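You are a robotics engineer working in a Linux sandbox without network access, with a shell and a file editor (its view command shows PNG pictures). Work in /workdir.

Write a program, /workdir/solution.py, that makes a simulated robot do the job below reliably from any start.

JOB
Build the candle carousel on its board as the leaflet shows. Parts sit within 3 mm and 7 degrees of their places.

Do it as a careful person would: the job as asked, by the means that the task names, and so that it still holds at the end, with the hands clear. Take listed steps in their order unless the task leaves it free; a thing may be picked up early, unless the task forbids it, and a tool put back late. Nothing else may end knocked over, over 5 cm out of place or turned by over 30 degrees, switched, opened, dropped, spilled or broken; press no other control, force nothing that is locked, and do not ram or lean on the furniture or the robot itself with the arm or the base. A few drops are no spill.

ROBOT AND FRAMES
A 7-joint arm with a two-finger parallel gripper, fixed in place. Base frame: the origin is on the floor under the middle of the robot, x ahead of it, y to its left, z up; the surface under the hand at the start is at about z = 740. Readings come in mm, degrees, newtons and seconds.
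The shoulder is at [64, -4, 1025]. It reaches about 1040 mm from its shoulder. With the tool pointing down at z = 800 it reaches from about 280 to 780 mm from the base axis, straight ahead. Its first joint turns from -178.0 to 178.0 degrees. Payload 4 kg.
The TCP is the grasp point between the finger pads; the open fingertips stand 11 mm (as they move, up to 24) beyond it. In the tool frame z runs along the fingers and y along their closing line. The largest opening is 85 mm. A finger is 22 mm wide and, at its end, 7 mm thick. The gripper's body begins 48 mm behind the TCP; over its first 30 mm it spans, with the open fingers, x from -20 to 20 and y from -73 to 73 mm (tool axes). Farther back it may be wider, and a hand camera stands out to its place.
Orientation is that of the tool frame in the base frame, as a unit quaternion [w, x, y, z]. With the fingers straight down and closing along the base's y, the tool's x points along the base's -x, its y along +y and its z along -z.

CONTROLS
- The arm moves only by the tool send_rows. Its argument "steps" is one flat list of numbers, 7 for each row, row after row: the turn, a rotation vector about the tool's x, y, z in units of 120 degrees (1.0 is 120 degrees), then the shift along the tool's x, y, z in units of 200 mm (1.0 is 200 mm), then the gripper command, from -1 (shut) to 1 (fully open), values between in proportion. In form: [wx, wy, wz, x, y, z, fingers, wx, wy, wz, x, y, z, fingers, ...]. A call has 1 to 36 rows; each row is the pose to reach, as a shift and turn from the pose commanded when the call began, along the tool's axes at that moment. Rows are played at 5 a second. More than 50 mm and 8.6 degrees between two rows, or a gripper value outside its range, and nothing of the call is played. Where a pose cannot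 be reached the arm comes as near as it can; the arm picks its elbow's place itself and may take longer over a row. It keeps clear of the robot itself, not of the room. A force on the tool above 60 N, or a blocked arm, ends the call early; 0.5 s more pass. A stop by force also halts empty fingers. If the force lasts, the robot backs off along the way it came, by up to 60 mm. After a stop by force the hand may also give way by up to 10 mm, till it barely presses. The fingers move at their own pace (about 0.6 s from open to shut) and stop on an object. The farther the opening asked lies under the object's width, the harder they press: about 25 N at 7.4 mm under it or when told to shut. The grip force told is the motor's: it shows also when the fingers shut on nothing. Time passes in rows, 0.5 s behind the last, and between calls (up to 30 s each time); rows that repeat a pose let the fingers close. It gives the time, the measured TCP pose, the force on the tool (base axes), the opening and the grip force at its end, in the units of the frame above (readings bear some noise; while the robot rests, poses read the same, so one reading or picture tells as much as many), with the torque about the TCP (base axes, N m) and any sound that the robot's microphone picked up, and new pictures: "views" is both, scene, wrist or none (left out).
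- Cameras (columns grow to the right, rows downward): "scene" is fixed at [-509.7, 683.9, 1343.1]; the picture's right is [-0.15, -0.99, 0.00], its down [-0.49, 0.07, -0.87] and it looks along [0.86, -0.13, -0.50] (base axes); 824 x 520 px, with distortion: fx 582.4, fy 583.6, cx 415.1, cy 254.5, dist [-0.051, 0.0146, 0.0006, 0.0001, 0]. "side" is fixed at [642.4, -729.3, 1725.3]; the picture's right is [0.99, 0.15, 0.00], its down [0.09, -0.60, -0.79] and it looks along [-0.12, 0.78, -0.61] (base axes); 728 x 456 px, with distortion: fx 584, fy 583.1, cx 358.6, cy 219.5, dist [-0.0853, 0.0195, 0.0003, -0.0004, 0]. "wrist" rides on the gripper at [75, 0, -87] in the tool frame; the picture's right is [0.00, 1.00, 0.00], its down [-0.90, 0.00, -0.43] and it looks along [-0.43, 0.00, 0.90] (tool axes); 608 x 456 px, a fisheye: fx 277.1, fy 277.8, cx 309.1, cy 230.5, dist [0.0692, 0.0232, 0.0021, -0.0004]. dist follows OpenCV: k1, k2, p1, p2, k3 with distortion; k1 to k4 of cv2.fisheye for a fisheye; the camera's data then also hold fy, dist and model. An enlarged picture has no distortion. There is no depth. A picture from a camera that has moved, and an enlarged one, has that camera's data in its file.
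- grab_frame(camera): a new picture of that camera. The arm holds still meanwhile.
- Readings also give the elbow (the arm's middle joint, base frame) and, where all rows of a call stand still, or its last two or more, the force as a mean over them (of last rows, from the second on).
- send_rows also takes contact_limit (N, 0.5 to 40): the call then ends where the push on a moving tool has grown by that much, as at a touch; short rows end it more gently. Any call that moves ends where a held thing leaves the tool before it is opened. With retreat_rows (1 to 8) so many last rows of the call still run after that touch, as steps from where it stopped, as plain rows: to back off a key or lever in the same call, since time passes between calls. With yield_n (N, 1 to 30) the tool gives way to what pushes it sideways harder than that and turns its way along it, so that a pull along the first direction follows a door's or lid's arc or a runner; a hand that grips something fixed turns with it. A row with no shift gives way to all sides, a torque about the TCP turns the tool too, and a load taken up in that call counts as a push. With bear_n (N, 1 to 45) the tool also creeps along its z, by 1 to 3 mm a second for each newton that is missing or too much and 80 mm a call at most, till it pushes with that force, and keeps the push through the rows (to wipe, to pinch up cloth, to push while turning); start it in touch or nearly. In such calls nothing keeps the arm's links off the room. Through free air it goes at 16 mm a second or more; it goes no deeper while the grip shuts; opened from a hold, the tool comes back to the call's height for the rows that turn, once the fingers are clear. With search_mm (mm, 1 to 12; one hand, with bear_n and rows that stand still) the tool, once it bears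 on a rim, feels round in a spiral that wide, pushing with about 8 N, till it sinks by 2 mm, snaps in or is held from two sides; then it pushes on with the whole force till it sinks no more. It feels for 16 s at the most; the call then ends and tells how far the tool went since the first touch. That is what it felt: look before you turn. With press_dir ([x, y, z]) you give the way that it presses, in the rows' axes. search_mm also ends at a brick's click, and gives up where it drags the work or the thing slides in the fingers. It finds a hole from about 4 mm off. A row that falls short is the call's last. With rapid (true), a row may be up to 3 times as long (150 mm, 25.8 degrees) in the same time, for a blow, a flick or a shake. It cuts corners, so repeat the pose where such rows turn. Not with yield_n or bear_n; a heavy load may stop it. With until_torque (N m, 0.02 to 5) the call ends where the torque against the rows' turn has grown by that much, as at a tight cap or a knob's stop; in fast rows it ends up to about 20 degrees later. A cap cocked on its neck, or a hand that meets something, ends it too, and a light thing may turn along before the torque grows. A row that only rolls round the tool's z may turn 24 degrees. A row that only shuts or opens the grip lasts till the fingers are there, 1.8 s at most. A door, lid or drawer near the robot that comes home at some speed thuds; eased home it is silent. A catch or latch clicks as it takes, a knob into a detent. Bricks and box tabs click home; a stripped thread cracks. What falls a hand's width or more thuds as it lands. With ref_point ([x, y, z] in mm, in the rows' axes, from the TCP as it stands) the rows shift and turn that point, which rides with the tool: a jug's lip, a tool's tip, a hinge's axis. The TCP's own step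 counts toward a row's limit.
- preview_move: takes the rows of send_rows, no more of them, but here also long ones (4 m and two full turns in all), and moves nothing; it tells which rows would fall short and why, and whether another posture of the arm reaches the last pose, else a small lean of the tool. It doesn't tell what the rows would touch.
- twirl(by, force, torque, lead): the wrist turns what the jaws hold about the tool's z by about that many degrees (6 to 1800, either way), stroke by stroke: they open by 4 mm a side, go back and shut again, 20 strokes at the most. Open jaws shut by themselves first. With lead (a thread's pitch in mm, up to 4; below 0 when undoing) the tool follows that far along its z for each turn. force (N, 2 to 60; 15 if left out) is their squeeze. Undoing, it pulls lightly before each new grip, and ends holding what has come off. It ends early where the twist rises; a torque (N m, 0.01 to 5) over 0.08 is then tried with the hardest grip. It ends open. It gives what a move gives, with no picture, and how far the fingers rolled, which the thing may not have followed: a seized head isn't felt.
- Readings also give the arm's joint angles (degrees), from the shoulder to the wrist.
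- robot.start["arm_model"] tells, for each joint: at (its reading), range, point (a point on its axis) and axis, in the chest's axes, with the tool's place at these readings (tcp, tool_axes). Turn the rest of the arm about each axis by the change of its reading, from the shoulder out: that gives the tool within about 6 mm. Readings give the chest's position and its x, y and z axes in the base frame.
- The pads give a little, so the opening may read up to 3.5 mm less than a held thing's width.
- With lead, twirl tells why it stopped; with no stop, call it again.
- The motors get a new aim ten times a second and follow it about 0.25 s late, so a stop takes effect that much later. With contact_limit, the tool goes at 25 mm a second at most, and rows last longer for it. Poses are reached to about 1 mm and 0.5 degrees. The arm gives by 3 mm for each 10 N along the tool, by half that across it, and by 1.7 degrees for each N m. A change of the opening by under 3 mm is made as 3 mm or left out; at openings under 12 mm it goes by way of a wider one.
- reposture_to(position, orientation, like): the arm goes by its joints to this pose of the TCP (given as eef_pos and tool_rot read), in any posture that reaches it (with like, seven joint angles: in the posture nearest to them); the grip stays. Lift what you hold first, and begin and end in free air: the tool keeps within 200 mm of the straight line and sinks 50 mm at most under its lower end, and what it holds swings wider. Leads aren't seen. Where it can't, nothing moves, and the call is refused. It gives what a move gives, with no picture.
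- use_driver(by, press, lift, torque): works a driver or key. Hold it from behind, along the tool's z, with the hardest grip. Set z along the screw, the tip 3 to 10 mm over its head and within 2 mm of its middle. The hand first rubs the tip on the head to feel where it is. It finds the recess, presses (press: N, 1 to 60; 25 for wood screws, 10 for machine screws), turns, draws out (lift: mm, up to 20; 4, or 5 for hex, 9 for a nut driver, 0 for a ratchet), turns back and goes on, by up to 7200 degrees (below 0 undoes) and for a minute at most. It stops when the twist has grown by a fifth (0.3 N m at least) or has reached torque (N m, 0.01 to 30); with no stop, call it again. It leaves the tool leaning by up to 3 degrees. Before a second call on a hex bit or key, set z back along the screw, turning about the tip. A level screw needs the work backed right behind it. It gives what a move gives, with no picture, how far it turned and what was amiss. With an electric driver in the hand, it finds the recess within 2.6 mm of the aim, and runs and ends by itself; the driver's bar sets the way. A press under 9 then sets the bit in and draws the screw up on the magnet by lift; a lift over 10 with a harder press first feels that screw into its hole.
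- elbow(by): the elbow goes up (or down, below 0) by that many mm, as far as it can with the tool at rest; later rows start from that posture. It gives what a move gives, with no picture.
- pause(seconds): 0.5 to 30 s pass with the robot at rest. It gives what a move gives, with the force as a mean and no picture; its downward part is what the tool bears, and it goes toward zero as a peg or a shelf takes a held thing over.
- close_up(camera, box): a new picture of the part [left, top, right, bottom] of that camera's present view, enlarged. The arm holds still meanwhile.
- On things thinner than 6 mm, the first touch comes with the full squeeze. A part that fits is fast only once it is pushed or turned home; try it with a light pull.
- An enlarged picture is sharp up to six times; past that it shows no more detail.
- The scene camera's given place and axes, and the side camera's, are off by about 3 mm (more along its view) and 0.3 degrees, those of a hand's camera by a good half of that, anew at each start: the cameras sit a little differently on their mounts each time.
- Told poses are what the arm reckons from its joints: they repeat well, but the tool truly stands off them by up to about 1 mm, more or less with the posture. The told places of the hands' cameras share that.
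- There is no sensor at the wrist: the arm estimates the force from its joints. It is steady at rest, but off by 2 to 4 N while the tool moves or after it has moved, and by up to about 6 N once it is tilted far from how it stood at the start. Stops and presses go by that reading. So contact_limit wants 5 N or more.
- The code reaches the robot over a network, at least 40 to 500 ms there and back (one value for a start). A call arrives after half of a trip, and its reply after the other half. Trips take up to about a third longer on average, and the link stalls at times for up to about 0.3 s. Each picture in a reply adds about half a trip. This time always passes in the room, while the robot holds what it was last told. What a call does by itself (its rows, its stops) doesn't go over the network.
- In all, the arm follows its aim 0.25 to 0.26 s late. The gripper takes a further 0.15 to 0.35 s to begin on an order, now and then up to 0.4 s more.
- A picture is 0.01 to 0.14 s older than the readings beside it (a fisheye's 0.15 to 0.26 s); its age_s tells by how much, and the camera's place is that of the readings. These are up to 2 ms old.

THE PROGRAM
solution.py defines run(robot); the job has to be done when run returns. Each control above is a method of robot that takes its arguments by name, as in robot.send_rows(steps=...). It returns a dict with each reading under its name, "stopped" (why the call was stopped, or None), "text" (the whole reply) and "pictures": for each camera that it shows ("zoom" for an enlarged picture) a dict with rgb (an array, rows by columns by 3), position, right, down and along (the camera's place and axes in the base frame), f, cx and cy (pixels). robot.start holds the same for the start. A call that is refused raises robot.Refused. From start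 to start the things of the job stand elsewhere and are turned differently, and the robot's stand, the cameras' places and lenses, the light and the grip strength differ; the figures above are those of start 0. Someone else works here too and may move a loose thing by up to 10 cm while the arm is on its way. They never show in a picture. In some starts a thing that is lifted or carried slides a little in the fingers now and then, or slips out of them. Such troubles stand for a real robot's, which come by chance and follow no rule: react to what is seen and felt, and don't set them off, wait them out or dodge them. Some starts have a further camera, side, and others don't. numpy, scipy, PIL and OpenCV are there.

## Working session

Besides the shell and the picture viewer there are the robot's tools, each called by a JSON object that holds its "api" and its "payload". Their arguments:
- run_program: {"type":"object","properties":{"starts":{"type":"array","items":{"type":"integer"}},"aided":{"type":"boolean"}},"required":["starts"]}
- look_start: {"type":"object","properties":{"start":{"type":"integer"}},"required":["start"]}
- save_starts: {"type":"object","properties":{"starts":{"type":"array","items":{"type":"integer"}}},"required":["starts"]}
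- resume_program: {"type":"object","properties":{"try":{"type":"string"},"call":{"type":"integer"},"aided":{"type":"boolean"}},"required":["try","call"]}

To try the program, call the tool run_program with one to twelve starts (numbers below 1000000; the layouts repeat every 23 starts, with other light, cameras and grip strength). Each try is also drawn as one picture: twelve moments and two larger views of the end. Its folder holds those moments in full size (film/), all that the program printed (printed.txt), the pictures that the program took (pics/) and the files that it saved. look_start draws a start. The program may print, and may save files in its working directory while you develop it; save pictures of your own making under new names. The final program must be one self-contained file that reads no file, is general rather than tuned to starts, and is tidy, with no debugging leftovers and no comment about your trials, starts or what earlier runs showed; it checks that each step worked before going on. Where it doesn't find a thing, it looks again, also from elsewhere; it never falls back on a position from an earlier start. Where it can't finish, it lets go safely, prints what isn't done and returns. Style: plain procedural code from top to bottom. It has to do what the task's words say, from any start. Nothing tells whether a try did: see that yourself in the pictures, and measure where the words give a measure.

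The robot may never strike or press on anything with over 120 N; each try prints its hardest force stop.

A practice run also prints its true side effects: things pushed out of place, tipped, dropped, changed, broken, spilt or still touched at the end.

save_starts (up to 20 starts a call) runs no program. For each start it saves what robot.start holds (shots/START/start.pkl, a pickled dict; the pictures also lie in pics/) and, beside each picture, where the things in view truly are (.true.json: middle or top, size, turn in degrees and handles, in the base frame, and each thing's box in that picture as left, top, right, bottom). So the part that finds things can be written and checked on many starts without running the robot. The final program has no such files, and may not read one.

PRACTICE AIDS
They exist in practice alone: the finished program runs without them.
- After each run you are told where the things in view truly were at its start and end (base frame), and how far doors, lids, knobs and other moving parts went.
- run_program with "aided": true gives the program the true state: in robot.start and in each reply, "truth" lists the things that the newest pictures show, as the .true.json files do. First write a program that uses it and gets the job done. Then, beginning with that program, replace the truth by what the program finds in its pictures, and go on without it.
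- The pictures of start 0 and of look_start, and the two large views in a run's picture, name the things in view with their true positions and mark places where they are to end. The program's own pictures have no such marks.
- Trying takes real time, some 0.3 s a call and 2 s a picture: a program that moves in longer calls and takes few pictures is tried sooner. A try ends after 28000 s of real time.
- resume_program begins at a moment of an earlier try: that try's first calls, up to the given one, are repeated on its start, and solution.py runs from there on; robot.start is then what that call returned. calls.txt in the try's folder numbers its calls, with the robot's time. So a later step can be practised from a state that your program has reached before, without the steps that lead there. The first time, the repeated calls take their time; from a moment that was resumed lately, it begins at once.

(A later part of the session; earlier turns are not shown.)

{"api": "run_program", "payload": {"starts": [158,159,160,161,162,163,164,165,166,167,168,169], "aided": false}}

```text
start 158: the program ran to its end; ended at 1290 s after 632 calls; force stops 0; side effects: none; picture: runs/029_start158/film.png
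truly, at the start (base frame, mm): carousel tealight middle [135.0, 583.0, 761.0], turned 159.0 degrees; carousel tealight middle [19.0, 514.0, 755.0], turned -43.0 degrees; carousel tealight middle [240.0, 443.0, 761.0], turned -144.0 degrees; carousel tealight middle [121.0, 432.0, 761.0], turned -65.0 degrees; carousel post middle [587.0, 361.0, 832.0], turned -45.0 degrees; carousel post middle [633.0, 315.0, 832.0], turned -45.0 degrees; carousel turntable middle [532.0, 180.0, 776.0], turned 55.0 degrees; little tree middle [688.0, 69.0, 751.0], turned 68.0 degrees; little tree middle [607.0, 400.0, 789.0], turned 94.0 degrees; little tree middle [540.0, 45.0, 789.0], turned -80.0 degrees; carousel beam middle [463.0, 216.0, 757.0], turned 45.0 degrees; carousel spindle middle [697.0, 310.0, 764.0], turned -131.0 degrees; carousel hub middle [223.0, 520.0, 778.0], turned -45.0 degrees; carousel vane middle [193.0, 709.0, 768.0], turned 45.0 degrees; carousel vane middle [225.0, 677.0, 768.0], turned 45.0 degrees; carousel vane middle [258.0, 644.0, 768.0], turned 45.0 degrees
truly, at the end (base frame, mm): carousel tealight middle [314.0, 400.0, 773.0], turned 71.0 degrees; carousel tealight middle [385.0, 329.0, 773.0], turned 169.0 degrees; carousel tealight middle [456.0, 400.0, 773.0], turned -171.0 degrees; carousel tealight middle [386.0, 471.0, 773.0], turned -91.0 degrees; carousel post middle [432.0, 353.0, 828.0], turned -41.0 degrees; carousel post middle [338.0, 447.0, 828.0], turned -107.0 degrees; carousel turntable middle [385.0, 400.0, 782.0], turned -43.0 degrees; little tree middle [364.0, 377.0, 813.0], turned -134.0 degrees; little tree middle [416.0, 393.0, 813.0], turned -17.0 degrees; little tree middle [376.0, 429.0, 813.0], turned 1.0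 degrees; carousel beam middle [386.0, 400.0, 890.0], turned 135.0 degrees; carousel spindle middle [386.0, 399.0, 875.0], turned -147.0 degrees; carousel hub middle [386.0, 399.0, 962.0], turned -45.0 degrees; carousel vane middle [369.0, 332.0, 951.0], turned -105.0 degrees; carousel vane middle [404.0, 465.0, 952.0], turned 75.0 degrees; carousel vane middle [320.0, 381.0, 952.0], turned -165.0 degrees
At 300 s: the tree has slipped out of the fingers.
At 415 s: the tree sits badly in the fingers.
At 420 s: the tree has slipped out of the fingers.
At 806 s: the spindle is not where it was seen.
The carousel is built.

start 159: the program ran to its end; ended at 1841 s after 901 calls; force stops 0; side effects: none; picture: runs/029_start159/film.png
truly, at the start (base frame, mm): carousel tealight middle [450.0, 349.0, 761.0], turned -168.0 degrees; carousel tealight middle [572.0, 284.0, 761.0], turned -21.0 degrees; carousel tealight middle [450.0, 75.0, 761.0], turned -24.0 degrees; carousel tealight middle [430.0, 146.0, 757.0], turned 134.0 degrees; carousel post middle [720.0, -160.0, 832.0], turned -90.0 degrees; carousel post middle [720.0, -225.0, 832.0], turned -90.0 degrees; carousel turntable middle [555.0, -353.0, 775.0], turned -131.0 degrees; little tree middle [679.0, -309.0, 789.0], turned 155.0 degrees; little tree middle [832.0, -218.0, 752.0], turned 94.0 degrees; little tree middle [554.0, -150.0, 789.0], turned 111.0 degrees; carousel beam middle [453.0, -196.0, 757.0], turned -90.0 degrees; carousel spindle middle [741.0, -312.0, 759.0], turned 132.0 degrees; carousel hub middle [549.0, 175.0, 778.0], turned 23.0 degrees; carousel vane middle [688.0, 365.0, 768.0], turned 0.0 degrees; carousel vane middle [688.0, 319.0, 768.0], turned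 0.0 degrees; carousel vane middle [688.0, 273.0, 768.0], turned 0.0 degrees
truly, at the end (base frame, mm): carousel tealight middle [556.0, -41.0, 773.0], turned -167.0 degrees; carousel tealight middle [556.0, 59.0, 773.0], turned -101.0 degrees; carousel tealight middle [657.0, -41.0, 773.0], turned -78.0 degrees; carousel tealight middle [656.0, 59.0, 773.0], turned 64.0 degrees; carousel post middle [606.0, -56.0, 828.0], turned -75.0 degrees; carousel post middle [606.0, 75.0, 828.0], turned -150.0 degrees; carousel turntable middle [606.0, 10.0, 782.0], turned -87.0 degrees; little tree middle [575.0, 8.0, 813.0], turned -169.0 degrees; little tree middle [623.0, -17.0, 813.0], turned 168.0 degrees; little tree middle [620.0, 37.0, 813.0], turned -176.0 degrees; carousel beam middle [607.0, 9.0, 891.0], turned 90.0 degrees; carousel spindle middle [606.0, 9.0, 875.0], turned 50.0 degrees; carousel hub middle [607.0, 9.0, 962.0], turned 30.0 degrees; carousel vane middle [547.0, -25.0, 952.0], turned -150.0 degrees; carousel vane middle [667.0, 43.0, 951.0], turned 30.0 degrees; carousel vane middle [548.0, 44.0, 952.0], turned 150.0 degrees
At 249 s: the turntable has slipped out of the fingers.
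At 933 s: the hub does not go into its seat.
At 950 s: something lies where the hub was to be laid.
At 1355 s: the vane has slipped out of the fingers.
At 1533 s: no room to lay the vane down.
At 1594 s: something lies where the vane was to be laid.
The carousel is built.

start 160: the program ran to its end; ended at 1144 s after 550 calls; force stops 0; side effects: none; picture: runs/029_start160/film.png
truly, at the start (base frame, mm): carousel tealight middle [17.0, 581.0, 761.0], turned 66.0 degrees; carousel tealight middle [84.0, 633.0, 761.0], turned 19.0 degrees; carousel tealight middle [103.0, 492.0, 761.0], turned -127.0 degrees; carousel tealight middle [143.0, 437.0, 761.0], turned -156.0 degrees; carousel post middle [552.0, 396.0, 832.0], turned -45.0 degrees; carousel post middle [598.0, 350.0, 832.0], turned -45.0 degrees; carousel turntable middle [518.0, 277.0, 775.0], turned 138.0 degrees; little tree middle [658.0, 115.0, 751.0], turned -132.0 degrees; little tree middle [637.0, 203.0, 789.0], turned -81.0 degrees; little tree middle [472.0, 92.0, 789.0], turned 161.0 degrees; carousel beam middle [350.0, 186.0, 753.0], turned 140.0 degrees; carousel spindle middle [393.0, 249.0, 768.0], turned 132.0 degrees; carousel hub middle [248.0, 322.0, 778.0], turned -128.0 degrees; carousel vane middle [158.0, 744.0, 768.0], turned 45.0 degrees; carousel vane middle [190.0, 712.0, 768.0], turned 45.0 degrees; carousel vane middle [42.0, 521.0, 752.0], turned -143.0 degrees
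truly, at the end (base frame, mm): carousel tealight middle [350.0, 364.0, 773.0], turned 69.0 degrees; carousel tealight middle [279.0, 435.0, 773.0], turned 25.0 degrees; carousel tealight middle [350.0, 506.0, 773.0], turned -128.0 degrees; carousel tealight middle [420.0, 434.0, 773.0], turned -145.0 degrees; carousel post middle [396.0, 388.0, 828.0], turned -36.0 degrees; carousel post middle [303.0, 482.0, 828.0], turned -20.0 degrees; carousel turntable middle [350.0, 435.0, 782.0], turned -165.0 degrees; little tree middle [380.0, 427.0, 813.0], turned -15.0 degrees; little tree middle [328.0, 413.0, 813.0], turned -42.0 degrees; little tree middle [342.0, 465.0, 813.0], turned -124.0 degrees; carousel beam middle [349.0, 436.0, 890.0], turned -45.0 degrees; carousel spindle middle [349.0, 436.0, 875.0], turned 176.0 degrees; carousel hub middle [349.0, 437.0, 962.0], turned -106.0 degrees; carousel vane middle [330.0, 371.0, 952.0], turned -106.0 degrees; carousel vane middle [282.0, 420.0, 951.0], turned -166.0 degrees; carousel vane middle [367.0, 504.0, 951.0], turned 74.0 degrees
At 189 s: the fingers missed the tealight.
At 195 s: the tealight is not where it was seen.
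The carousel is built.

start 161: the program ran to its end; ended at 1393 s after 645 calls; force stops 0; side effects: none; picture: runs/029_start161/film.png
truly, at the start (base frame, mm): carousel tealight middle [20.0, 592.0, 755.0], turned 35.0 degrees; carousel tealight middle [119.0, 520.0, 761.0], turned -148.0 degrees; carousel tealight middle [178.0, 492.0, 761.0], turned 131.0 degrees; carousel tealight middle [240.0, 417.0, 761.0], turned -67.0 degrees; carousel post middle [622.0, 396.0, 832.0], turned -45.0 degrees; carousel post middle [668.0, 350.0, 832.0], turned -45.0 degrees; carousel turntable middle [556.0, 130.0, 776.0], turned -70.0 degrees; little tree middle [749.0, 109.0, 751.0], turned 78.0 degrees; little tree middle [692.0, 484.0, 752.0], turned 138.0 degrees; little tree middle [675.0, 265.0, 770.0], turned -5.0 degrees; carousel beam middle [498.0, 251.0, 757.0], turned 45.0 degrees; carousel spindle middle [761.0, 321.0, 757.0], turned -158.0 degrees; carousel hub middle [295.0, 526.0, 778.0], turned 110.0 degrees; carousel vane middle [229.0, 740.0, 754.0], turned -18.0 degrees; carousel vane middle [168.0, 624.0, 763.0], turned 152.0 degrees; carousel vane middle [293.0, 680.0, 768.0], turned 45.0 degrees
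truly, at the end (base frame, mm): carousel tealight middle [420.0, 364.0, 773.0], turned 11.0 degrees; carousel tealight middle [349.0, 435.0, 773.0], turned 124.0 degrees; carousel tealight middle [420.0, 505.0, 773.0], turned 147.0 degrees; carousel tealight middle [491.0, 435.0, 773.0], turned -50.0 degrees; carousel post middle [467.0, 388.0, 828.0], turned 180.0 degrees; carousel post middle [373.0, 481.0, 828.0], turned -90.0 degrees; carousel turntable middle [421.0, 434.0, 782.0], turned -44.0 degrees; little tree middle [399.0, 412.0, 813.0], turned 16.0 degrees; little tree middle [451.0, 427.0, 813.0], turned 85.0 degrees; little tree middle [412.0, 464.0, 813.0], turned 140.0 degrees; carousel beam middle [420.0, 435.0, 890.0], turned 135.0 degrees; carousel spindle middle [420.0, 435.0, 875.0], turned 45.0 degrees; carousel hub middle [419.0, 435.0, 962.0], turned 75.0 degrees; carousel vane middle [401.0, 368.0, 951.0], turned -105.0 degrees; carousel vane middle [436.0, 501.0, 952.0], turned 75.0 degrees; carousel vane middle [352.0, 416.0, 951.0], turned -165.0 degrees
The carousel is built.

start 162: the program ran to its end; ended at 1087 s after 523 calls; force stops 0; side effects: none; picture: runs/029_start162/film.png
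truly, at the start (base frame, mm): carousel tealight middle [75.0, 448.0, 761.0], turned 62.0 degrees; carousel tealight middle [153.0, 505.0, 761.0], turned 92.0 degrees; carousel tealight middle [177.0, 291.0, 757.0], turned 8.0 degrees; carousel tealight middle [281.0, 238.0, 761.0], turned 120.0 degrees; carousel post middle [587.0, 290.0, 832.0], turned -45.0 degrees; carousel post middle [633.0, 244.0, 832.0], turned -45.0 degrees; carousel turntable middle [473.0, 32.0, 775.0], turned -118.0 degrees; little tree middle [686.0, 370.0, 752.0], turned 125.0 degrees; little tree middle [640.0, 147.0, 789.0], turned 55.0 degrees; little tree middle [625.0, 88.0, 789.0], turned -149.0 degrees; carousel beam middle [463.0, 145.0, 757.0], turned 45.0 degrees; carousel spindle middle [745.0, 325.0, 752.0], turned 129.0 degrees; carousel hub middle [252.0, 419.0, 778.0], turned -35.0 degrees; carousel vane middle [193.0, 639.0, 768.0], turned 45.0 degrees; carousel vane middle [225.0, 606.0, 768.0], turned 45.0 degrees; carousel vane middle [258.0, 573.0, 768.0], turned 45.0 degrees
truly, at the end (base frame, mm): carousel tealight middle [385.0, 258.0, 773.0], turned 70.0 degrees; carousel tealight middle [315.0, 330.0, 773.0], turned 88.0 degrees; carousel tealight middle [385.0, 400.0, 773.0], turned -62.0 degrees; carousel tealight middle [455.0, 329.0, 773.0], turned 169.0 degrees; carousel post middle [432.0, 282.0, 828.0], turned -39.0 degrees; carousel post middle [339.0, 376.0, 828.0], turned -3.0 degrees; carousel turntable middle [385.0, 329.0, 782.0], turned -46.0 degrees; little tree middle [415.0, 321.0, 813.0], turned -104.0 degrees; little tree middle [378.0, 359.0, 813.0], turned 130.0 degrees; little tree middle [363.0, 308.0, 813.0], turned -114.0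 degrees; carousel beam middle [386.0, 329.0, 890.0], turned 135.0 degrees; carousel spindle middle [385.0, 329.0, 875.0], turned 1.0 degrees; carousel hub middle [385.0, 328.0, 962.0], turned -45.0 degrees; carousel vane middle [367.0, 262.0, 951.0], turned -105.0 degrees; carousel vane middle [403.0, 395.0, 952.0], turned 75.0 degrees; carousel vane middle [318.0, 311.0, 952.0], turned -165.0 degrees
The carousel is built.

start 163: the program ran to its end; ended at 1084 s after 508 calls; force stops 0; side effects: none; picture: runs/029_start163/film.png
truly, at the start (base frame, mm): carousel tealight middle [280.0, 483.0, 756.0], turned 61.0 degrees; carousel tealight middle [635.0, 423.0, 755.0], turned 9.0 degrees; carousel tealight middle [309.0, 274.0, 761.0], turned 105.0 degrees; carousel tealight middle [307.0, 154.0, 761.0], turned -88.0 degrees; carousel post middle [570.0, -60.0, 832.0], turned -90.0 degrees; carousel post middle [570.0, -125.0, 832.0], turned -90.0 degrees; carousel turntable middle [431.0, -248.0, 776.0], turned -89.0 degrees; little tree middle [649.0, -210.0, 777.0], turned 118.0 degrees; little tree middle [338.0, -331.0, 751.0], turned -156.0 degrees; little tree middle [308.0, -197.0, 789.0], turned 86.0 degrees; carousel beam middle [343.0, -78.0, 757.0], turned -170.0 degrees; carousel spindle middle [522.0, -234.0, 769.0], turned 62.0 degrees; carousel hub middle [406.0, 266.0, 778.0], turned -153.0 degrees; carousel vane middle [538.0, 465.0, 768.0], turned 0.0 degrees; carousel vane middle [538.0, 419.0, 768.0], turned 0.0 degrees; carousel vane middle [433.0, 467.0, 755.0], turned 80.0 degrees
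truly, at the end (base frame, mm): carousel tealight middle [406.0, 61.0, 773.0], turned -47.0 degrees; carousel tealight middle [405.0, 160.0, 773.0], turned -127.0 degrees; carousel tealight middle [505.0, 161.0, 773.0], turned 104.0 degrees; carousel tealight middle [505.0, 61.0, 773.0], turned -109.0 degrees; carousel post middle [455.0, 45.0, 828.0], turned -83.0 degrees; carousel post middle [455.0, 177.0, 828.0], turned -52.0 degrees; carousel turntable middle [455.0, 110.0, 782.0], turned -90.0 degrees; little tree middle [425.0, 111.0, 813.0], turned 154.0 degrees; little tree middle [471.0, 83.0, 813.0], turned -75.0 degrees; little tree middle [471.0, 137.0, 813.0], turned 170.0 degrees; carousel beam middle [455.0, 110.0, 890.0], turned -90.0 degrees; carousel spindle middle [456.0, 110.0, 875.0], turned 92.0 degrees; carousel hub middle [456.0, 110.0, 962.0], turned -150.0 degrees; carousel vane middle [396.0, 76.0, 952.0], turned -150.0 degrees; carousel vane middle [396.0, 145.0, 952.0], turned 150.0 degrees; carousel vane middle [516.0, 144.0, 952.0], turned 30.0 degrees
The carousel is built.

start 164: the program ran to its end; ended at 1240 s after 629 calls; force stops 0; side effects: none; picture: runs/029_start164/film.png
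truly, at the start (base frame, mm): carousel tealight middle [357.0, 313.0, 761.0], turned 90.0 degrees; carousel tealight middle [279.0, 317.0, 756.0], turned -36.0 degrees; carousel tealight middle [280.0, 126.0, 757.0], turned 145.0 degrees; carousel tealight middle [279.0, -13.0, 756.0], turned -80.0 degrees; carousel post middle [570.0, -210.0, 832.0], turned -94.0 degrees; carousel post middle [570.0, -275.0, 832.0], turned -90.0 degrees; carousel turntable middle [367.0, -401.0, 776.0], turned 165.0 degrees; little tree middle [522.0, -407.0, 789.0], turned -99.0 degrees; little tree middle [535.0, -303.0, 773.0], turned 68.0 degrees; little tree middle [509.0, -281.0, 769.0], turned -28.0 degrees; carousel beam middle [363.0, -243.0, 757.0], turned 24.0 degrees; carousel spindle middle [585.0, -237.0, 784.0], turned -79.0 degrees; carousel hub middle [425.0, 160.0, 778.0], turned -90.0 degrees; carousel vane middle [538.0, 315.0, 768.0], turned 0.0 degrees; carousel vane middle [538.0, 269.0, 768.0], turned 0.0 degrees; carousel vane middle [430.0, 267.0, 763.0], turned 93.0 degrees
truly, at the end (base frame, mm): carousel tealight middle [406.0, 9.0, 773.0], turned -1.0 degrees; carousel tealight middle [405.0, -91.0, 773.0], turned -140.0 degrees; carousel tealight middle [505.0, 9.0, 773.0], turned -153.0 degrees; carousel tealight middle [506.0, -91.0, 773.0], turned -79.0 degrees; carousel post middle [455.0, -107.0, 828.0], turned -86.0 degrees; carousel post middle [455.0, 25.0, 828.0], turned -69.0 degrees; carousel turntable middle [456.0, -41.0, 782.0], turned -88.0 degrees; little tree middle [472.0, -67.0, 813.0], turned -81.0 degrees; little tree middle [470.0, -14.0, 813.0], turned -43.0 degrees; little tree middle [424.0, -42.0, 813.0], turned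 -88.0 degrees; carousel beam middle [456.0, -41.0, 890.0], turned -90.0 degrees; carousel spindle middle [456.0, -41.0, 875.0], turned 18.0 degrees; carousel hub middle [456.0, -42.0, 962.0], turned -91.0 degrees; carousel vane middle [396.0, -76.0, 952.0], turned -151.0 degrees; carousel vane middle [516.0, -9.0, 952.0], turned 29.0 degrees; carousel vane middle [397.0, -7.0, 952.0], turned 149.0 degrees
At 258 s: the tealight does not sit right.
The carousel is built.

start 165: the program ran to its end; ended at 1211 s after 590 calls; force stops 0; side effects: none; picture: runs/029_start165/film.png
truly, at the start (base frame, mm): carousel tealight middle [136.0, 476.0, 758.0], turned -94.0 degrees; carousel tealight middle [91.0, 537.0, 761.0], turned -47.0 degrees; carousel tealight middle [268.0, 341.0, 757.0], turned -53.0 degrees; carousel tealight middle [338.0, 331.0, 761.0], turned -35.0 degrees; carousel post middle [657.0, 361.0, 832.0], turned -45.0 degrees; carousel post middle [703.0, 315.0, 832.0], turned -45.0 degrees; carousel turntable middle [612.0, 79.0, 776.0], turned 88.0 degrees; little tree middle [775.0, 64.0, 752.0], turned -142.0 degrees; little tree middle [530.0, 139.0, 789.0], turned -44.0 degrees; little tree middle [637.0, 209.0, 789.0], turned 133.0 degrees; carousel beam middle [485.0, 202.0, 757.0], turned -160.0 degrees; carousel spindle middle [809.0, 269.0, 757.0], turned -168.0 degrees; carousel hub middle [330.0, 483.0, 778.0], turned 77.0 degrees; carousel vane middle [216.0, 569.0, 763.0], turned -107.0 degrees; carousel vane middle [296.0, 677.0, 768.0], turned 45.0 degrees; carousel vane middle [328.0, 644.0, 768.0], turned 45.0 degrees
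truly, at the end (base frame, mm): carousel tealight middle [385.0, 398.0, 773.0], turned -161.0 degrees; carousel tealight middle [457.0, 328.0, 773.0], turned -53.0 degrees; carousel tealight middle [457.0, 469.0, 773.0], turned 20.0 degrees; carousel tealight middle [527.0, 399.0, 773.0], turned -91.0 degrees; carousel post middle [503.0, 352.0, 828.0], turned 41.0 degrees; carousel post middle [410.0, 445.0, 828.0], turned -107.0 degrees; carousel turntable middle [456.0, 399.0, 782.0], turned 75.0 degrees; little tree middle [486.0, 391.0, 813.0], turned 80.0 degrees; little tree middle [435.0, 377.0, 813.0], turned -18.0 degrees; little tree middle [448.0, 429.0, 813.0], turned -161.0 degrees; carousel beam middle [457.0, 399.0, 890.0], turned -45.0 degrees; carousel spindle middle [457.0, 400.0, 875.0], turned -132.0 degrees; carousel hub middle [457.0, 401.0, 962.0], turned 76.0 degrees; carousel vane middle [440.0, 334.0, 952.0], turned -104.0 degrees; carousel vane middle [474.0, 467.0, 951.0], turned 76.0 degrees; carousel vane middle [391.0, 382.0, 952.0], turned -164.0 degrees
At 360 s: the tree has slipped out of the fingers.
At 706 s: the hand met something at the spindle.
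The carousel is built.

start 166: the program ran to its end; ended at 1012 s after 509 calls; force stops 0; side effects: none; picture: runs/029_start166/film.png
truly, at the start (base frame, mm): carousel tealight middle [385.0, 264.0, 761.0], turned -62.0 degrees; carousel tealight middle [277.0, 326.0, 755.0], turned -117.0 degrees; carousel tealight middle [319.0, -15.0, 761.0], turned -33.0 degrees; carousel tealight middle [352.0, 169.0, 761.0], turned -145.0 degrees; carousel post middle [570.0, -210.0, 832.0], turned -90.0 degrees; carousel post middle [570.0, -275.0, 832.0], turned -90.0 degrees; carousel turntable middle [354.0, -309.0, 776.0], turned 138.0 degrees; little tree middle [515.0, -367.0, 789.0], turned 155.0 degrees; little tree middle [613.0, -207.0, 789.0], turned 16.0 degrees; little tree middle [434.0, -312.0, 768.0], turned 111.0 degrees; carousel beam middle [380.0, -225.0, 757.0], turned 0.0 degrees; carousel spindle middle [461.0, -411.0, 764.0], turned 94.0 degrees; carousel hub middle [429.0, 187.0, 778.0], turned -169.0 degrees; carousel vane middle [538.0, 315.0, 768.0], turned 0.0 degrees; carousel vane middle [538.0, 269.0, 768.0], turned 0.0 degrees; carousel vane middle [538.0, 223.0, 768.0], turned 0.0 degrees
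truly, at the end (base frame, mm): carousel tealight middle [405.0, 11.0, 773.0], turned -140.0 degrees; carousel tealight middle [404.0, -89.0, 773.0], turned 165.0 degrees; carousel tealight middle [505.0, -90.0, 773.0], turned -22.0 degrees; carousel tealight middle [506.0, 11.0, 773.0], turned -135.0 degrees; carousel post middle [455.0, -105.0, 828.0], turned -84.0 degrees; carousel post middle [456.0, 27.0, 828.0], turned -58.0 degrees; carousel turntable middle [455.0, -40.0, 782.0], turned 151.0 degrees; little tree middle [424.0, -40.0, 813.0], turned -178.0 degrees; little tree middle [470.0, -13.0, 813.0], turned 69.0 degrees; little tree middle [471.0, -66.0, 813.0], turned -132.0 degrees; carousel beam middle [456.0, -39.0, 890.0], turned -90.0 degrees; carousel spindle middle [456.0, -39.0, 875.0], turned 38.0 degrees; carousel hub middle [457.0, -38.0, 962.0], turned 149.0 degrees; carousel vane middle [397.0, -72.0, 952.0], turned -151.0 degrees; carousel vane middle [517.0, -5.0, 951.0], turned 29.0 degrees; carousel vane middle [398.0, -3.0, 952.0], turned 149.0 degrees
The carousel is built.

start 167: the program ran to its end; ended at 1021 s after 533 calls; force stops 0; side effects: none; picture: runs/029_start167/film.png
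truly, at the start (base frame, mm): carousel tealight middle [57.0, 571.0, 761.0], turned 4.0 degrees; carousel tealight middle [-28.0, 490.0, 755.0], turned -172.0 degrees; carousel tealight middle [159.0, 335.0, 761.0], turned 64.0 degrees; carousel tealight middle [235.0, 276.0, 761.0], turned 43.0 degrees; carousel post middle [551.0, 325.0, 832.0], turned -45.0 degrees; carousel post middle [597.0, 280.0, 832.0], turned -45.0 degrees; carousel turntable middle [462.0, 31.0, 775.0], turned -102.0 degrees; little tree middle [575.0, 388.0, 777.0], turned -72.0 degrees; little tree middle [630.0, 0.0, 751.0], turned -131.0 degrees; little tree middle [657.0, 152.0, 789.0], turned 15.0 degrees; carousel beam middle [428.0, 180.0, 757.0], turned 45.0 degrees; carousel spindle middle [499.0, 286.0, 769.0], turned -171.0 degrees; carousel hub middle [197.0, 477.0, 778.0], turned 67.0 degrees; carousel vane middle [157.0, 674.0, 768.0], turned 45.0 degrees; carousel vane middle [190.0, 641.0, 768.0], turned 45.0 degrees; carousel vane middle [86.0, 485.0, 763.0], turned -127.0 degrees
truly, at the end (base frame, mm): carousel tealight middle [279.0, 365.0, 773.0], turned 1.0 degrees; carousel tealight middle [350.0, 293.0, 773.0], turned -154.0 degrees; carousel tealight middle [350.0, 435.0, 773.0], turned 85.0 degrees; carousel tealight middle [420.0, 365.0, 773.0], turned -10.0 degrees; carousel post middle [397.0, 318.0, 828.0], turned -31.0 degrees; carousel post middle [303.0, 411.0, 828.0], turned -19.0 degrees; carousel turntable middle [350.0, 364.0, 782.0], turned -45.0 degrees; little tree middle [342.0, 394.0, 813.0], turned -102.0 degrees; little tree middle [380.0, 357.0, 813.0], turned 57.0 degrees; little tree middle [328.0, 342.0, 813.0], turned 55.0 degrees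; carousel beam middle [350.0, 365.0, 890.0], turned 135.0 degrees; carousel spindle middle [350.0, 364.0, 875.0], turned -177.0 degrees; carousel hub middle [350.0, 364.0, 962.0], turned 76.0 degrees; carousel vane middle [333.0, 297.0, 951.0], turned -104.0 degrees; carousel vane middle [367.0, 431.0, 952.0], turned 76.0 degrees; carousel vane middle [284.0, 345.0, 952.0], turned -164.0 degrees
At 794 s: no room to lay the vane down.
The carousel is built.

start 168: the program ran to its end; ended at 1143 s after 511 calls; force stops 0; side effects: none; picture: runs/029_start168/film.png
truly, at the start (base frame, mm): carousel tealight middle [147.0, 522.0, 761.0], turned -146.0 degrees; carousel tealight middle [217.0, 477.0, 761.0], turned 172.0 degrees; carousel tealight middle [341.0, 401.0, 761.0], turned 48.0 degrees; carousel tealight middle [268.0, 267.0, 756.0], turned -137.0 degrees; carousel post middle [657.0, 290.0, 832.0], turned -45.0 degrees; carousel post middle [703.0, 244.0, 832.0], turned -45.0 degrees; carousel turntable middle [642.0, 17.0, 776.0], turned 105.0 degrees; little tree middle [844.0, 273.0, 752.0], turned -61.0 degrees; little tree middle [800.0, 169.0, 789.0], turned 55.0 degrees; little tree middle [542.0, 207.0, 789.0], turned 47.0 degrees; carousel beam middle [534.0, 145.0, 757.0], turned 45.0 degrees; carousel spindle middle [589.0, 267.0, 769.0], turned -169.0 degrees; carousel hub middle [250.0, 392.0, 778.0], turned 146.0 degrees; carousel vane middle [263.0, 639.0, 768.0], turned 45.0 degrees; carousel vane middle [296.0, 606.0, 768.0], turned 45.0 degrees; carousel vane middle [328.0, 574.0, 768.0], turned 45.0 degrees
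truly, at the end (base frame, mm): carousel tealight middle [457.0, 258.0, 773.0], turned 133.0 degrees; carousel tealight middle [386.0, 329.0, 773.0], turned -168.0 degrees; carousel tealight middle [527.0, 330.0, 773.0], turned 74.0 degrees; carousel tealight middle [456.0, 399.0, 773.0], turned -92.0 degrees; carousel post middle [503.0, 282.0, 828.0], turned -36.0 degrees; carousel post middle [409.0, 376.0, 828.0], turned -124.0 degrees; carousel turntable middle [456.0, 329.0, 782.0], turned -166.0 degrees; little tree middle [486.0, 321.0, 813.0], turned 84.0 degrees; little tree middle [434.0, 308.0, 813.0], turned -124.0 degrees; little tree middle [449.0, 359.0, 813.0], turned 118.0 degrees; carousel beam middle [456.0, 329.0, 890.0], turned -45.0 degrees; carousel spindle middle [457.0, 330.0, 875.0], turned 169.0 degrees; carousel hub middle [457.0, 330.0, 962.0], turned 135.0 degrees; carousel vane middle [438.0, 264.0, 952.0], turned -105.0 degrees; carousel vane middle [475.0, 396.0, 951.0], turned 75.0 degrees; carousel vane middle [390.0, 313.0, 952.0], turned -165.0 degrees
The carousel is built.

start 169: the program ran to its end; ended at 1101 s after 494 calls; force stops 0; side effects: none; picture: runs/029_start169/film.png
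truly, at the start (base frame, mm): carousel tealight middle [153.0, 582.0, 761.0], turned 165.0 degrees; carousel tealight middle [69.0, 587.0, 761.0], turned 140.0 degrees; carousel tealight middle [114.0, 421.0, 756.0], turned -30.0 degrees; carousel tealight middle [214.0, 352.0, 761.0], turned -53.0 degrees; carousel post middle [587.0, 361.0, 832.0], turned -45.0 degrees; carousel post middle [633.0, 315.0, 832.0], turned -45.0 degrees; carousel turntable middle [589.0, 112.0, 776.0], turned 103.0 degrees; little tree middle [657.0, 389.0, 777.0], turned 71.0 degrees; little tree middle [515.0, 255.0, 789.0], turned -98.0 degrees; little tree middle [598.0, 294.0, 789.0], turned -31.0 degrees; carousel beam middle [393.0, 201.0, 757.0], turned -37.0 degrees; carousel spindle middle [738.0, 357.0, 757.0], turned 90.0 degrees; carousel hub middle [256.0, 470.0, 778.0], turned -133.0 degrees; carousel vane middle [-9.0, 539.0, 746.0], turned -76.0 degrees; carousel vane middle [225.0, 677.0, 768.0], turned 45.0 degrees; carousel vane middle [258.0, 644.0, 768.0], turned 45.0 degrees
truly, at the end (base frame, mm): carousel tealight middle [314.0, 400.0, 773.0], turned 83.0 degrees; carousel tealight middle [385.0, 329.0, 773.0], turned 55.0 degrees; carousel tealight middle [386.0, 470.0, 773.0], turned -89.0 degrees; carousel tealight middle [456.0, 400.0, 773.0], turned -24.0 degrees; carousel post middle [432.0, 353.0, 828.0], turned -39.0 degrees; carousel post middle [338.0, 447.0, 828.0], turned -16.0 degrees; carousel turntable middle [385.0, 400.0, 782.0], turned 75.0 degrees; little tree middle [363.0, 378.0, 813.0], turned 87.0 degrees; little tree middle [415.0, 392.0, 813.0], turned -118.0 degrees; little tree middle [378.0, 430.0, 813.0], turned 161.0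 degrees; carousel beam middle [385.0, 400.0, 890.0], turned 135.0 degrees; carousel spindle middle [385.0, 400.0, 875.0], turned 113.0 degrees; carousel hub middle [384.0, 400.0, 962.0], turned -106.0 degrees; carousel vane middle [366.0, 334.0, 952.0], turned -106.0 degrees; carousel vane middle [403.0, 467.0, 952.0], turned 74.0 degrees; carousel vane middle [317.0, 383.0, 951.0], turned -166.0 degrees
The carousel is built.
```

```bash
cd /workdir; cmp solution.py final_029.py && echo same; ls runs/029_start159 runs/029_start159/film; cat dev/ends.py; python dev/ends.py 029
```

```text
same
runs/029_start159:
calls.txt
film
film.png
pics
printed.txt
solution.py

runs/029_start159/film:
00_0s.png
01_52s.png
02_117s.png
03_189s.png
04_302s.png
05_420s.png
06_648s.png
07_841s.png
08_1047s.png
09_1292s.png
10_1515s.png
11_1841s.png
import sys,glob
from PIL import Image, ImageDraw
fs=sorted(glob.glob(f'/workdir/runs/{sys.argv[1]}_start*/film.png'),key=lambda f:int(f.split('start')[1].split('/')[0]))
W,H=400,300; cols=4; out=Image.new('RGB',(W*cols,H*((len(fs)+cols-1)//cols)))
for k,f in enumerate(fs):
    im=Image.open(f).convert('RGB').crop((693,600,1227,1000)).resize((W,H),Image.LANCZOS); ImageDraw.Draw(im).text((3,3),f.split('/')[-2],fill='white'); out.paste(im,(k%cols*W,k//cols*H))
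out.save('/workdir/v/s.png')
```

View /workdir/v/s.png

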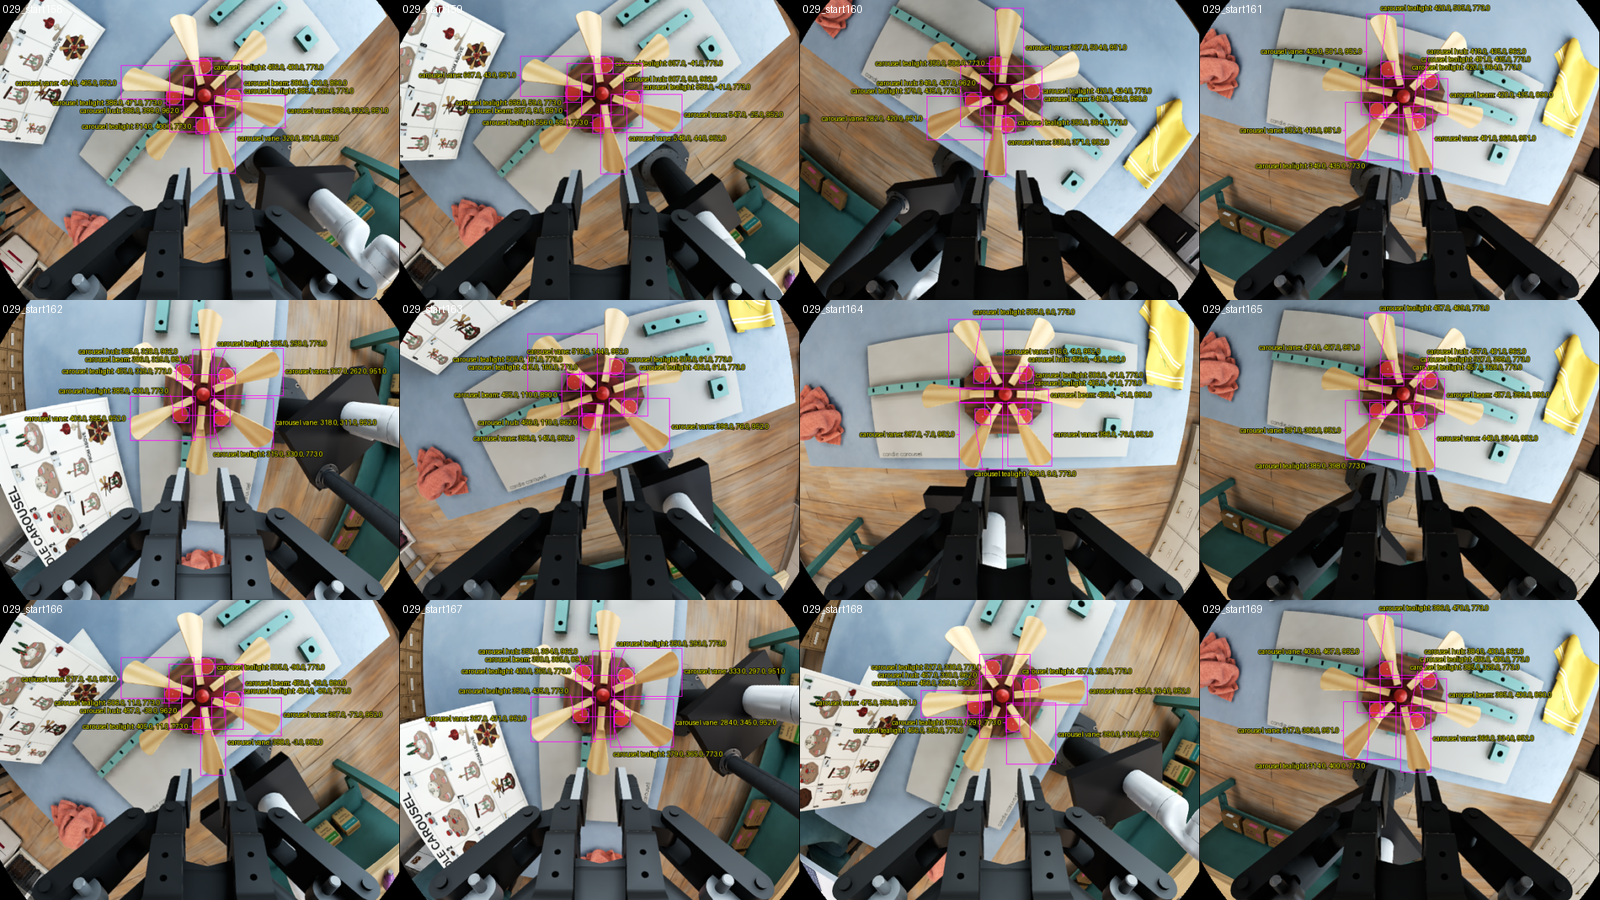

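```bash
cd /workdir && cat > dev/check029.py <<'EOF'
import numpy as np
# order: 4 tealights, 2 posts, turntable, 3 trees, beam, spindle, hub, 3 vanes ; then turns of turntable, beam, hub, 3 vanes
D={
158:("314 400 385 329 456 400 386 471 432 353 338 447 385 400 364 377 416 393 376 429 386 400 386 399 386 399 369 332 404 465 320 381",(-43,135,-45,-105,75,-165)),
159:("556 -41 556 59 657 -41 656 59 606 -56 606 75 606 10 575 8 623 -17 620 37 607 9 606 9 607 9 547 -25 667 43 548 44",(-87,90,30,-150,30,150)),
160:("350 364 279 435 350 506 420 434 396 388 303 482 350 435 380 427 328 413 342 465 349 436 349 436 349 437 330 371 282 420 367 504",(-165,-45,-106,-106,-166,74)),
161:("420 364 349 435 420 505 491 435 467 388 373 481 421 434 399 412 451 427 412 464 420 435 420 435 419 435 401 368 436 501 352 416",(-44,135,75,-105,75,-165)),
162:("385 258 315 330 385 400 455 329 432 282 339 376 385 329 415 321 378 359 363 308 386 329 385 329 385 328 367 262 403 395 318 311",(-46,135,-45,-105,75,-165)),
163:("406 61 405 160 505 161 505 61 455 45 455 177 455 110 425 111 471 83 471 137 455 110 456 110 456 110 396 76 396 145 516 144",(-90,-90,-150,-150,150,30)),
164:("406 9 405 -91 505 9 506 -91 455 -107 455 25 456 -41 472 -67 470 -14 424 -42 456 -41 456 -41 456 -42 396 -76 516 -9 397 -7",(-88,-90,-91,-151,29,149)),
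165:("385 398 457 328 457 469 527 399 503 352 410 445 456 399 486 391 435 377 448 429 457 399 457 400 457 401 440 334 474 467 391 382",(75,-45,76,-104,76,-164)),
166:("405 11 404 -89 505 -90 506 11 455 -105 456 27 455 -40 424 -40 470 -13 471 -66 456 -39 456 -39 457 -38 397 -72 517 -5 398 -3",(151,-90,149,-151,29,149)),
167:("279 365 350 293 350 435 420 365 397 318 303 411 350 364 342 394 380 357 328 342 350 365 350 364 350 364 333 297 367 431 284 345",(-45,135,76,-104,76,-164)),
168:("457 258 386 329 527 330 456 399 503 282 409 376 456 329 486 321 434 308 449 359 456 329 457 330 457 330 438 264 475 396 390 313",(-166,-45,135,-105,75,-165)),
169:("314 400 385 329 386 470 456 400 432 353 338 447 385 400 363 378 415 392 378 430 385 400 385 400 384 400 366 334 403 467 317 383",(75,135,-106,-106,74,-166))}
def ring(c,r,a0,n): a=np.radians(a0+np.arange(n)*360/n); return c+r*np.c_[np.cos(a),np.sin(a)]
def worst(P,G): return np.linalg.norm(P[:,None]-G[None],axis=2).min(1).max()
def off(a,per): return abs((a+per/2)%per-per/2)
for s,(t,(tt,be,hu,*va)) in D.items():
    P=np.array(t.split(),float).reshape(-1,2); c=P[:6].mean(0)
    d=P[4]-P[5]; yaw=np.degrees(np.arctan2(d[1],d[0]))
    r=dict(tea=worst(P[:4],ring(c,70.7,yaw+45,4)),post=worst(P[4:6],ring(c,66,yaw,2)),tt=worst(P[6:7],c[None]),
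           tree=min(worst(P[7:10],ring(c,30.8,yaw+a,3)) for a in (30,90)),beam=worst(P[10:11],c[None]),spin=worst(P[11:12],c[None]),
           hub=worst(P[12:13],c[None]),vane=worst(P[13:],ring(c,68.7,yaw,6)))
    ang=max(off(tt-yaw,60),off(be-yaw,180),off(hu-yaw,60),*[off(v-yaw,60) for v in va])
    print(s,' '.join(f'{k} {v:.1f}' for k,v in r.items()),'| worst %.1f mm, %.1f deg'%(max(r.values()),ang))
EOF
python dev/check029.py; python dev/unused.py solution.py; grep -ciE "DBG|trial|start [0-9]|run [0-9]" solution.py
```

```text
158 tea 0.9 post 0.6 tt 0.2 tree 1.5 beam 0.8 spin 1.3 hub 1.3 vane 2.3 | worst 2.3 mm, 2.0 deg
159 tea 0.9 post 0.8 tt 0.8 tree 1.9 beam 0.8 spin 0.2 hub 0.8 vane 1.4 | worst 1.9 mm, 3.0 deg
160 tea 0.7 post 0.4 tt 0.4 tree 0.7 beam 1.3 spin 1.3 hub 2.3 vane 3.0 | worst 3.0 mm, 0.7 deg
161 tea 0.8 post 0.3 tt 1.2 tree 1.2 beam 0.3 spin 0.3 hub 1.1 vane 1.8 | worst 1.8 mm, 0.7 deg
162 tea 0.9 post 0.5 tt 0.2 tree 0.6 beam 0.8 spin 0.2 hub 1.2 vane 1.0 | worst 1.2 mm, 0.7 deg
163 tea 0.8 post 0.2 tt 0.8 tree 1.2 beam 0.8 spin 1.2 hub 1.2 vane 1.8 | worst 1.8 mm, 0.0 deg
164 tea 0.7 post 0.3 tt 0.7 tree 1.4 beam 0.7 spin 0.7 hub 1.2 vane 2.6 | worst 2.6 mm, 2.0 deg
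165 tea 0.9 post 0.2 tt 0.7 tree 0.9 beam 0.7 spin 1.6 hub 2.5 vane 2.3 | worst 2.5 mm, 1.0 deg
166 tea 0.8 post 0.4 tt 0.8 tree 1.1 beam 0.8 spin 0.8 hub 2.2 vane 2.5 | worst 2.5 mm, 1.4 deg
167 tea 0.9 post 0.3 tt 0.5 tree 0.6 beam 0.5 spin 0.5 hub 0.5 vane 1.4 | worst 1.4 mm, 0.7 deg
168 tea 1.0 post 0.7 tt 0.3 tree 1.0 beam 0.3 spin 1.2 hub 1.2 vane 1.8 | worst 1.8 mm, 1.0 deg
169 tea 1.0 post 0.7 tt 0.2 tree 0.9 beam 0.2 spin 0.2 hub 1.2 vane 2.0 | worst 2.0 mm, 1.0 deg
0
```

View /workdir/runs/029_start159/film.png

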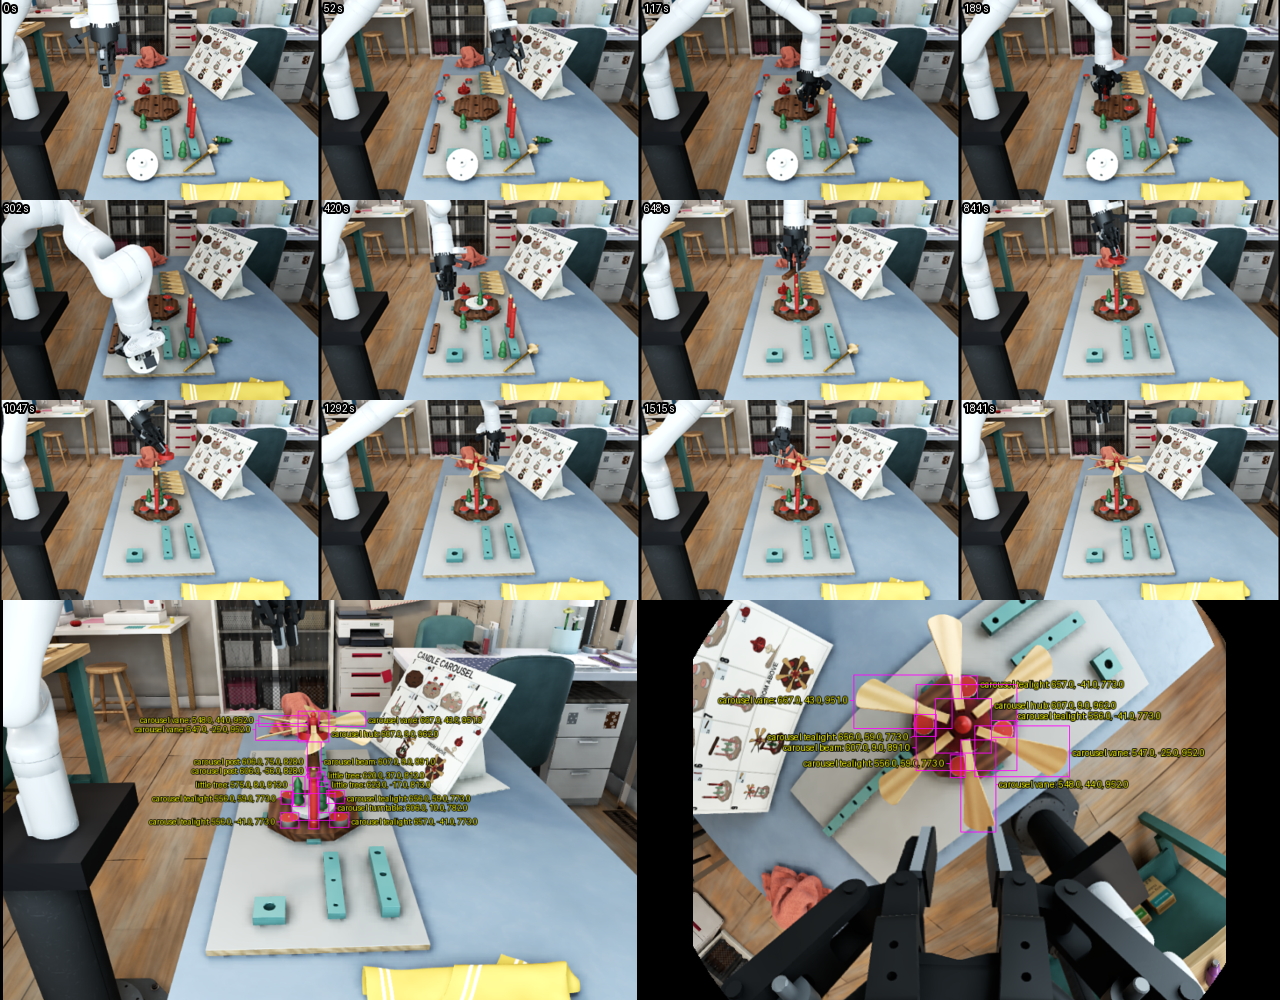

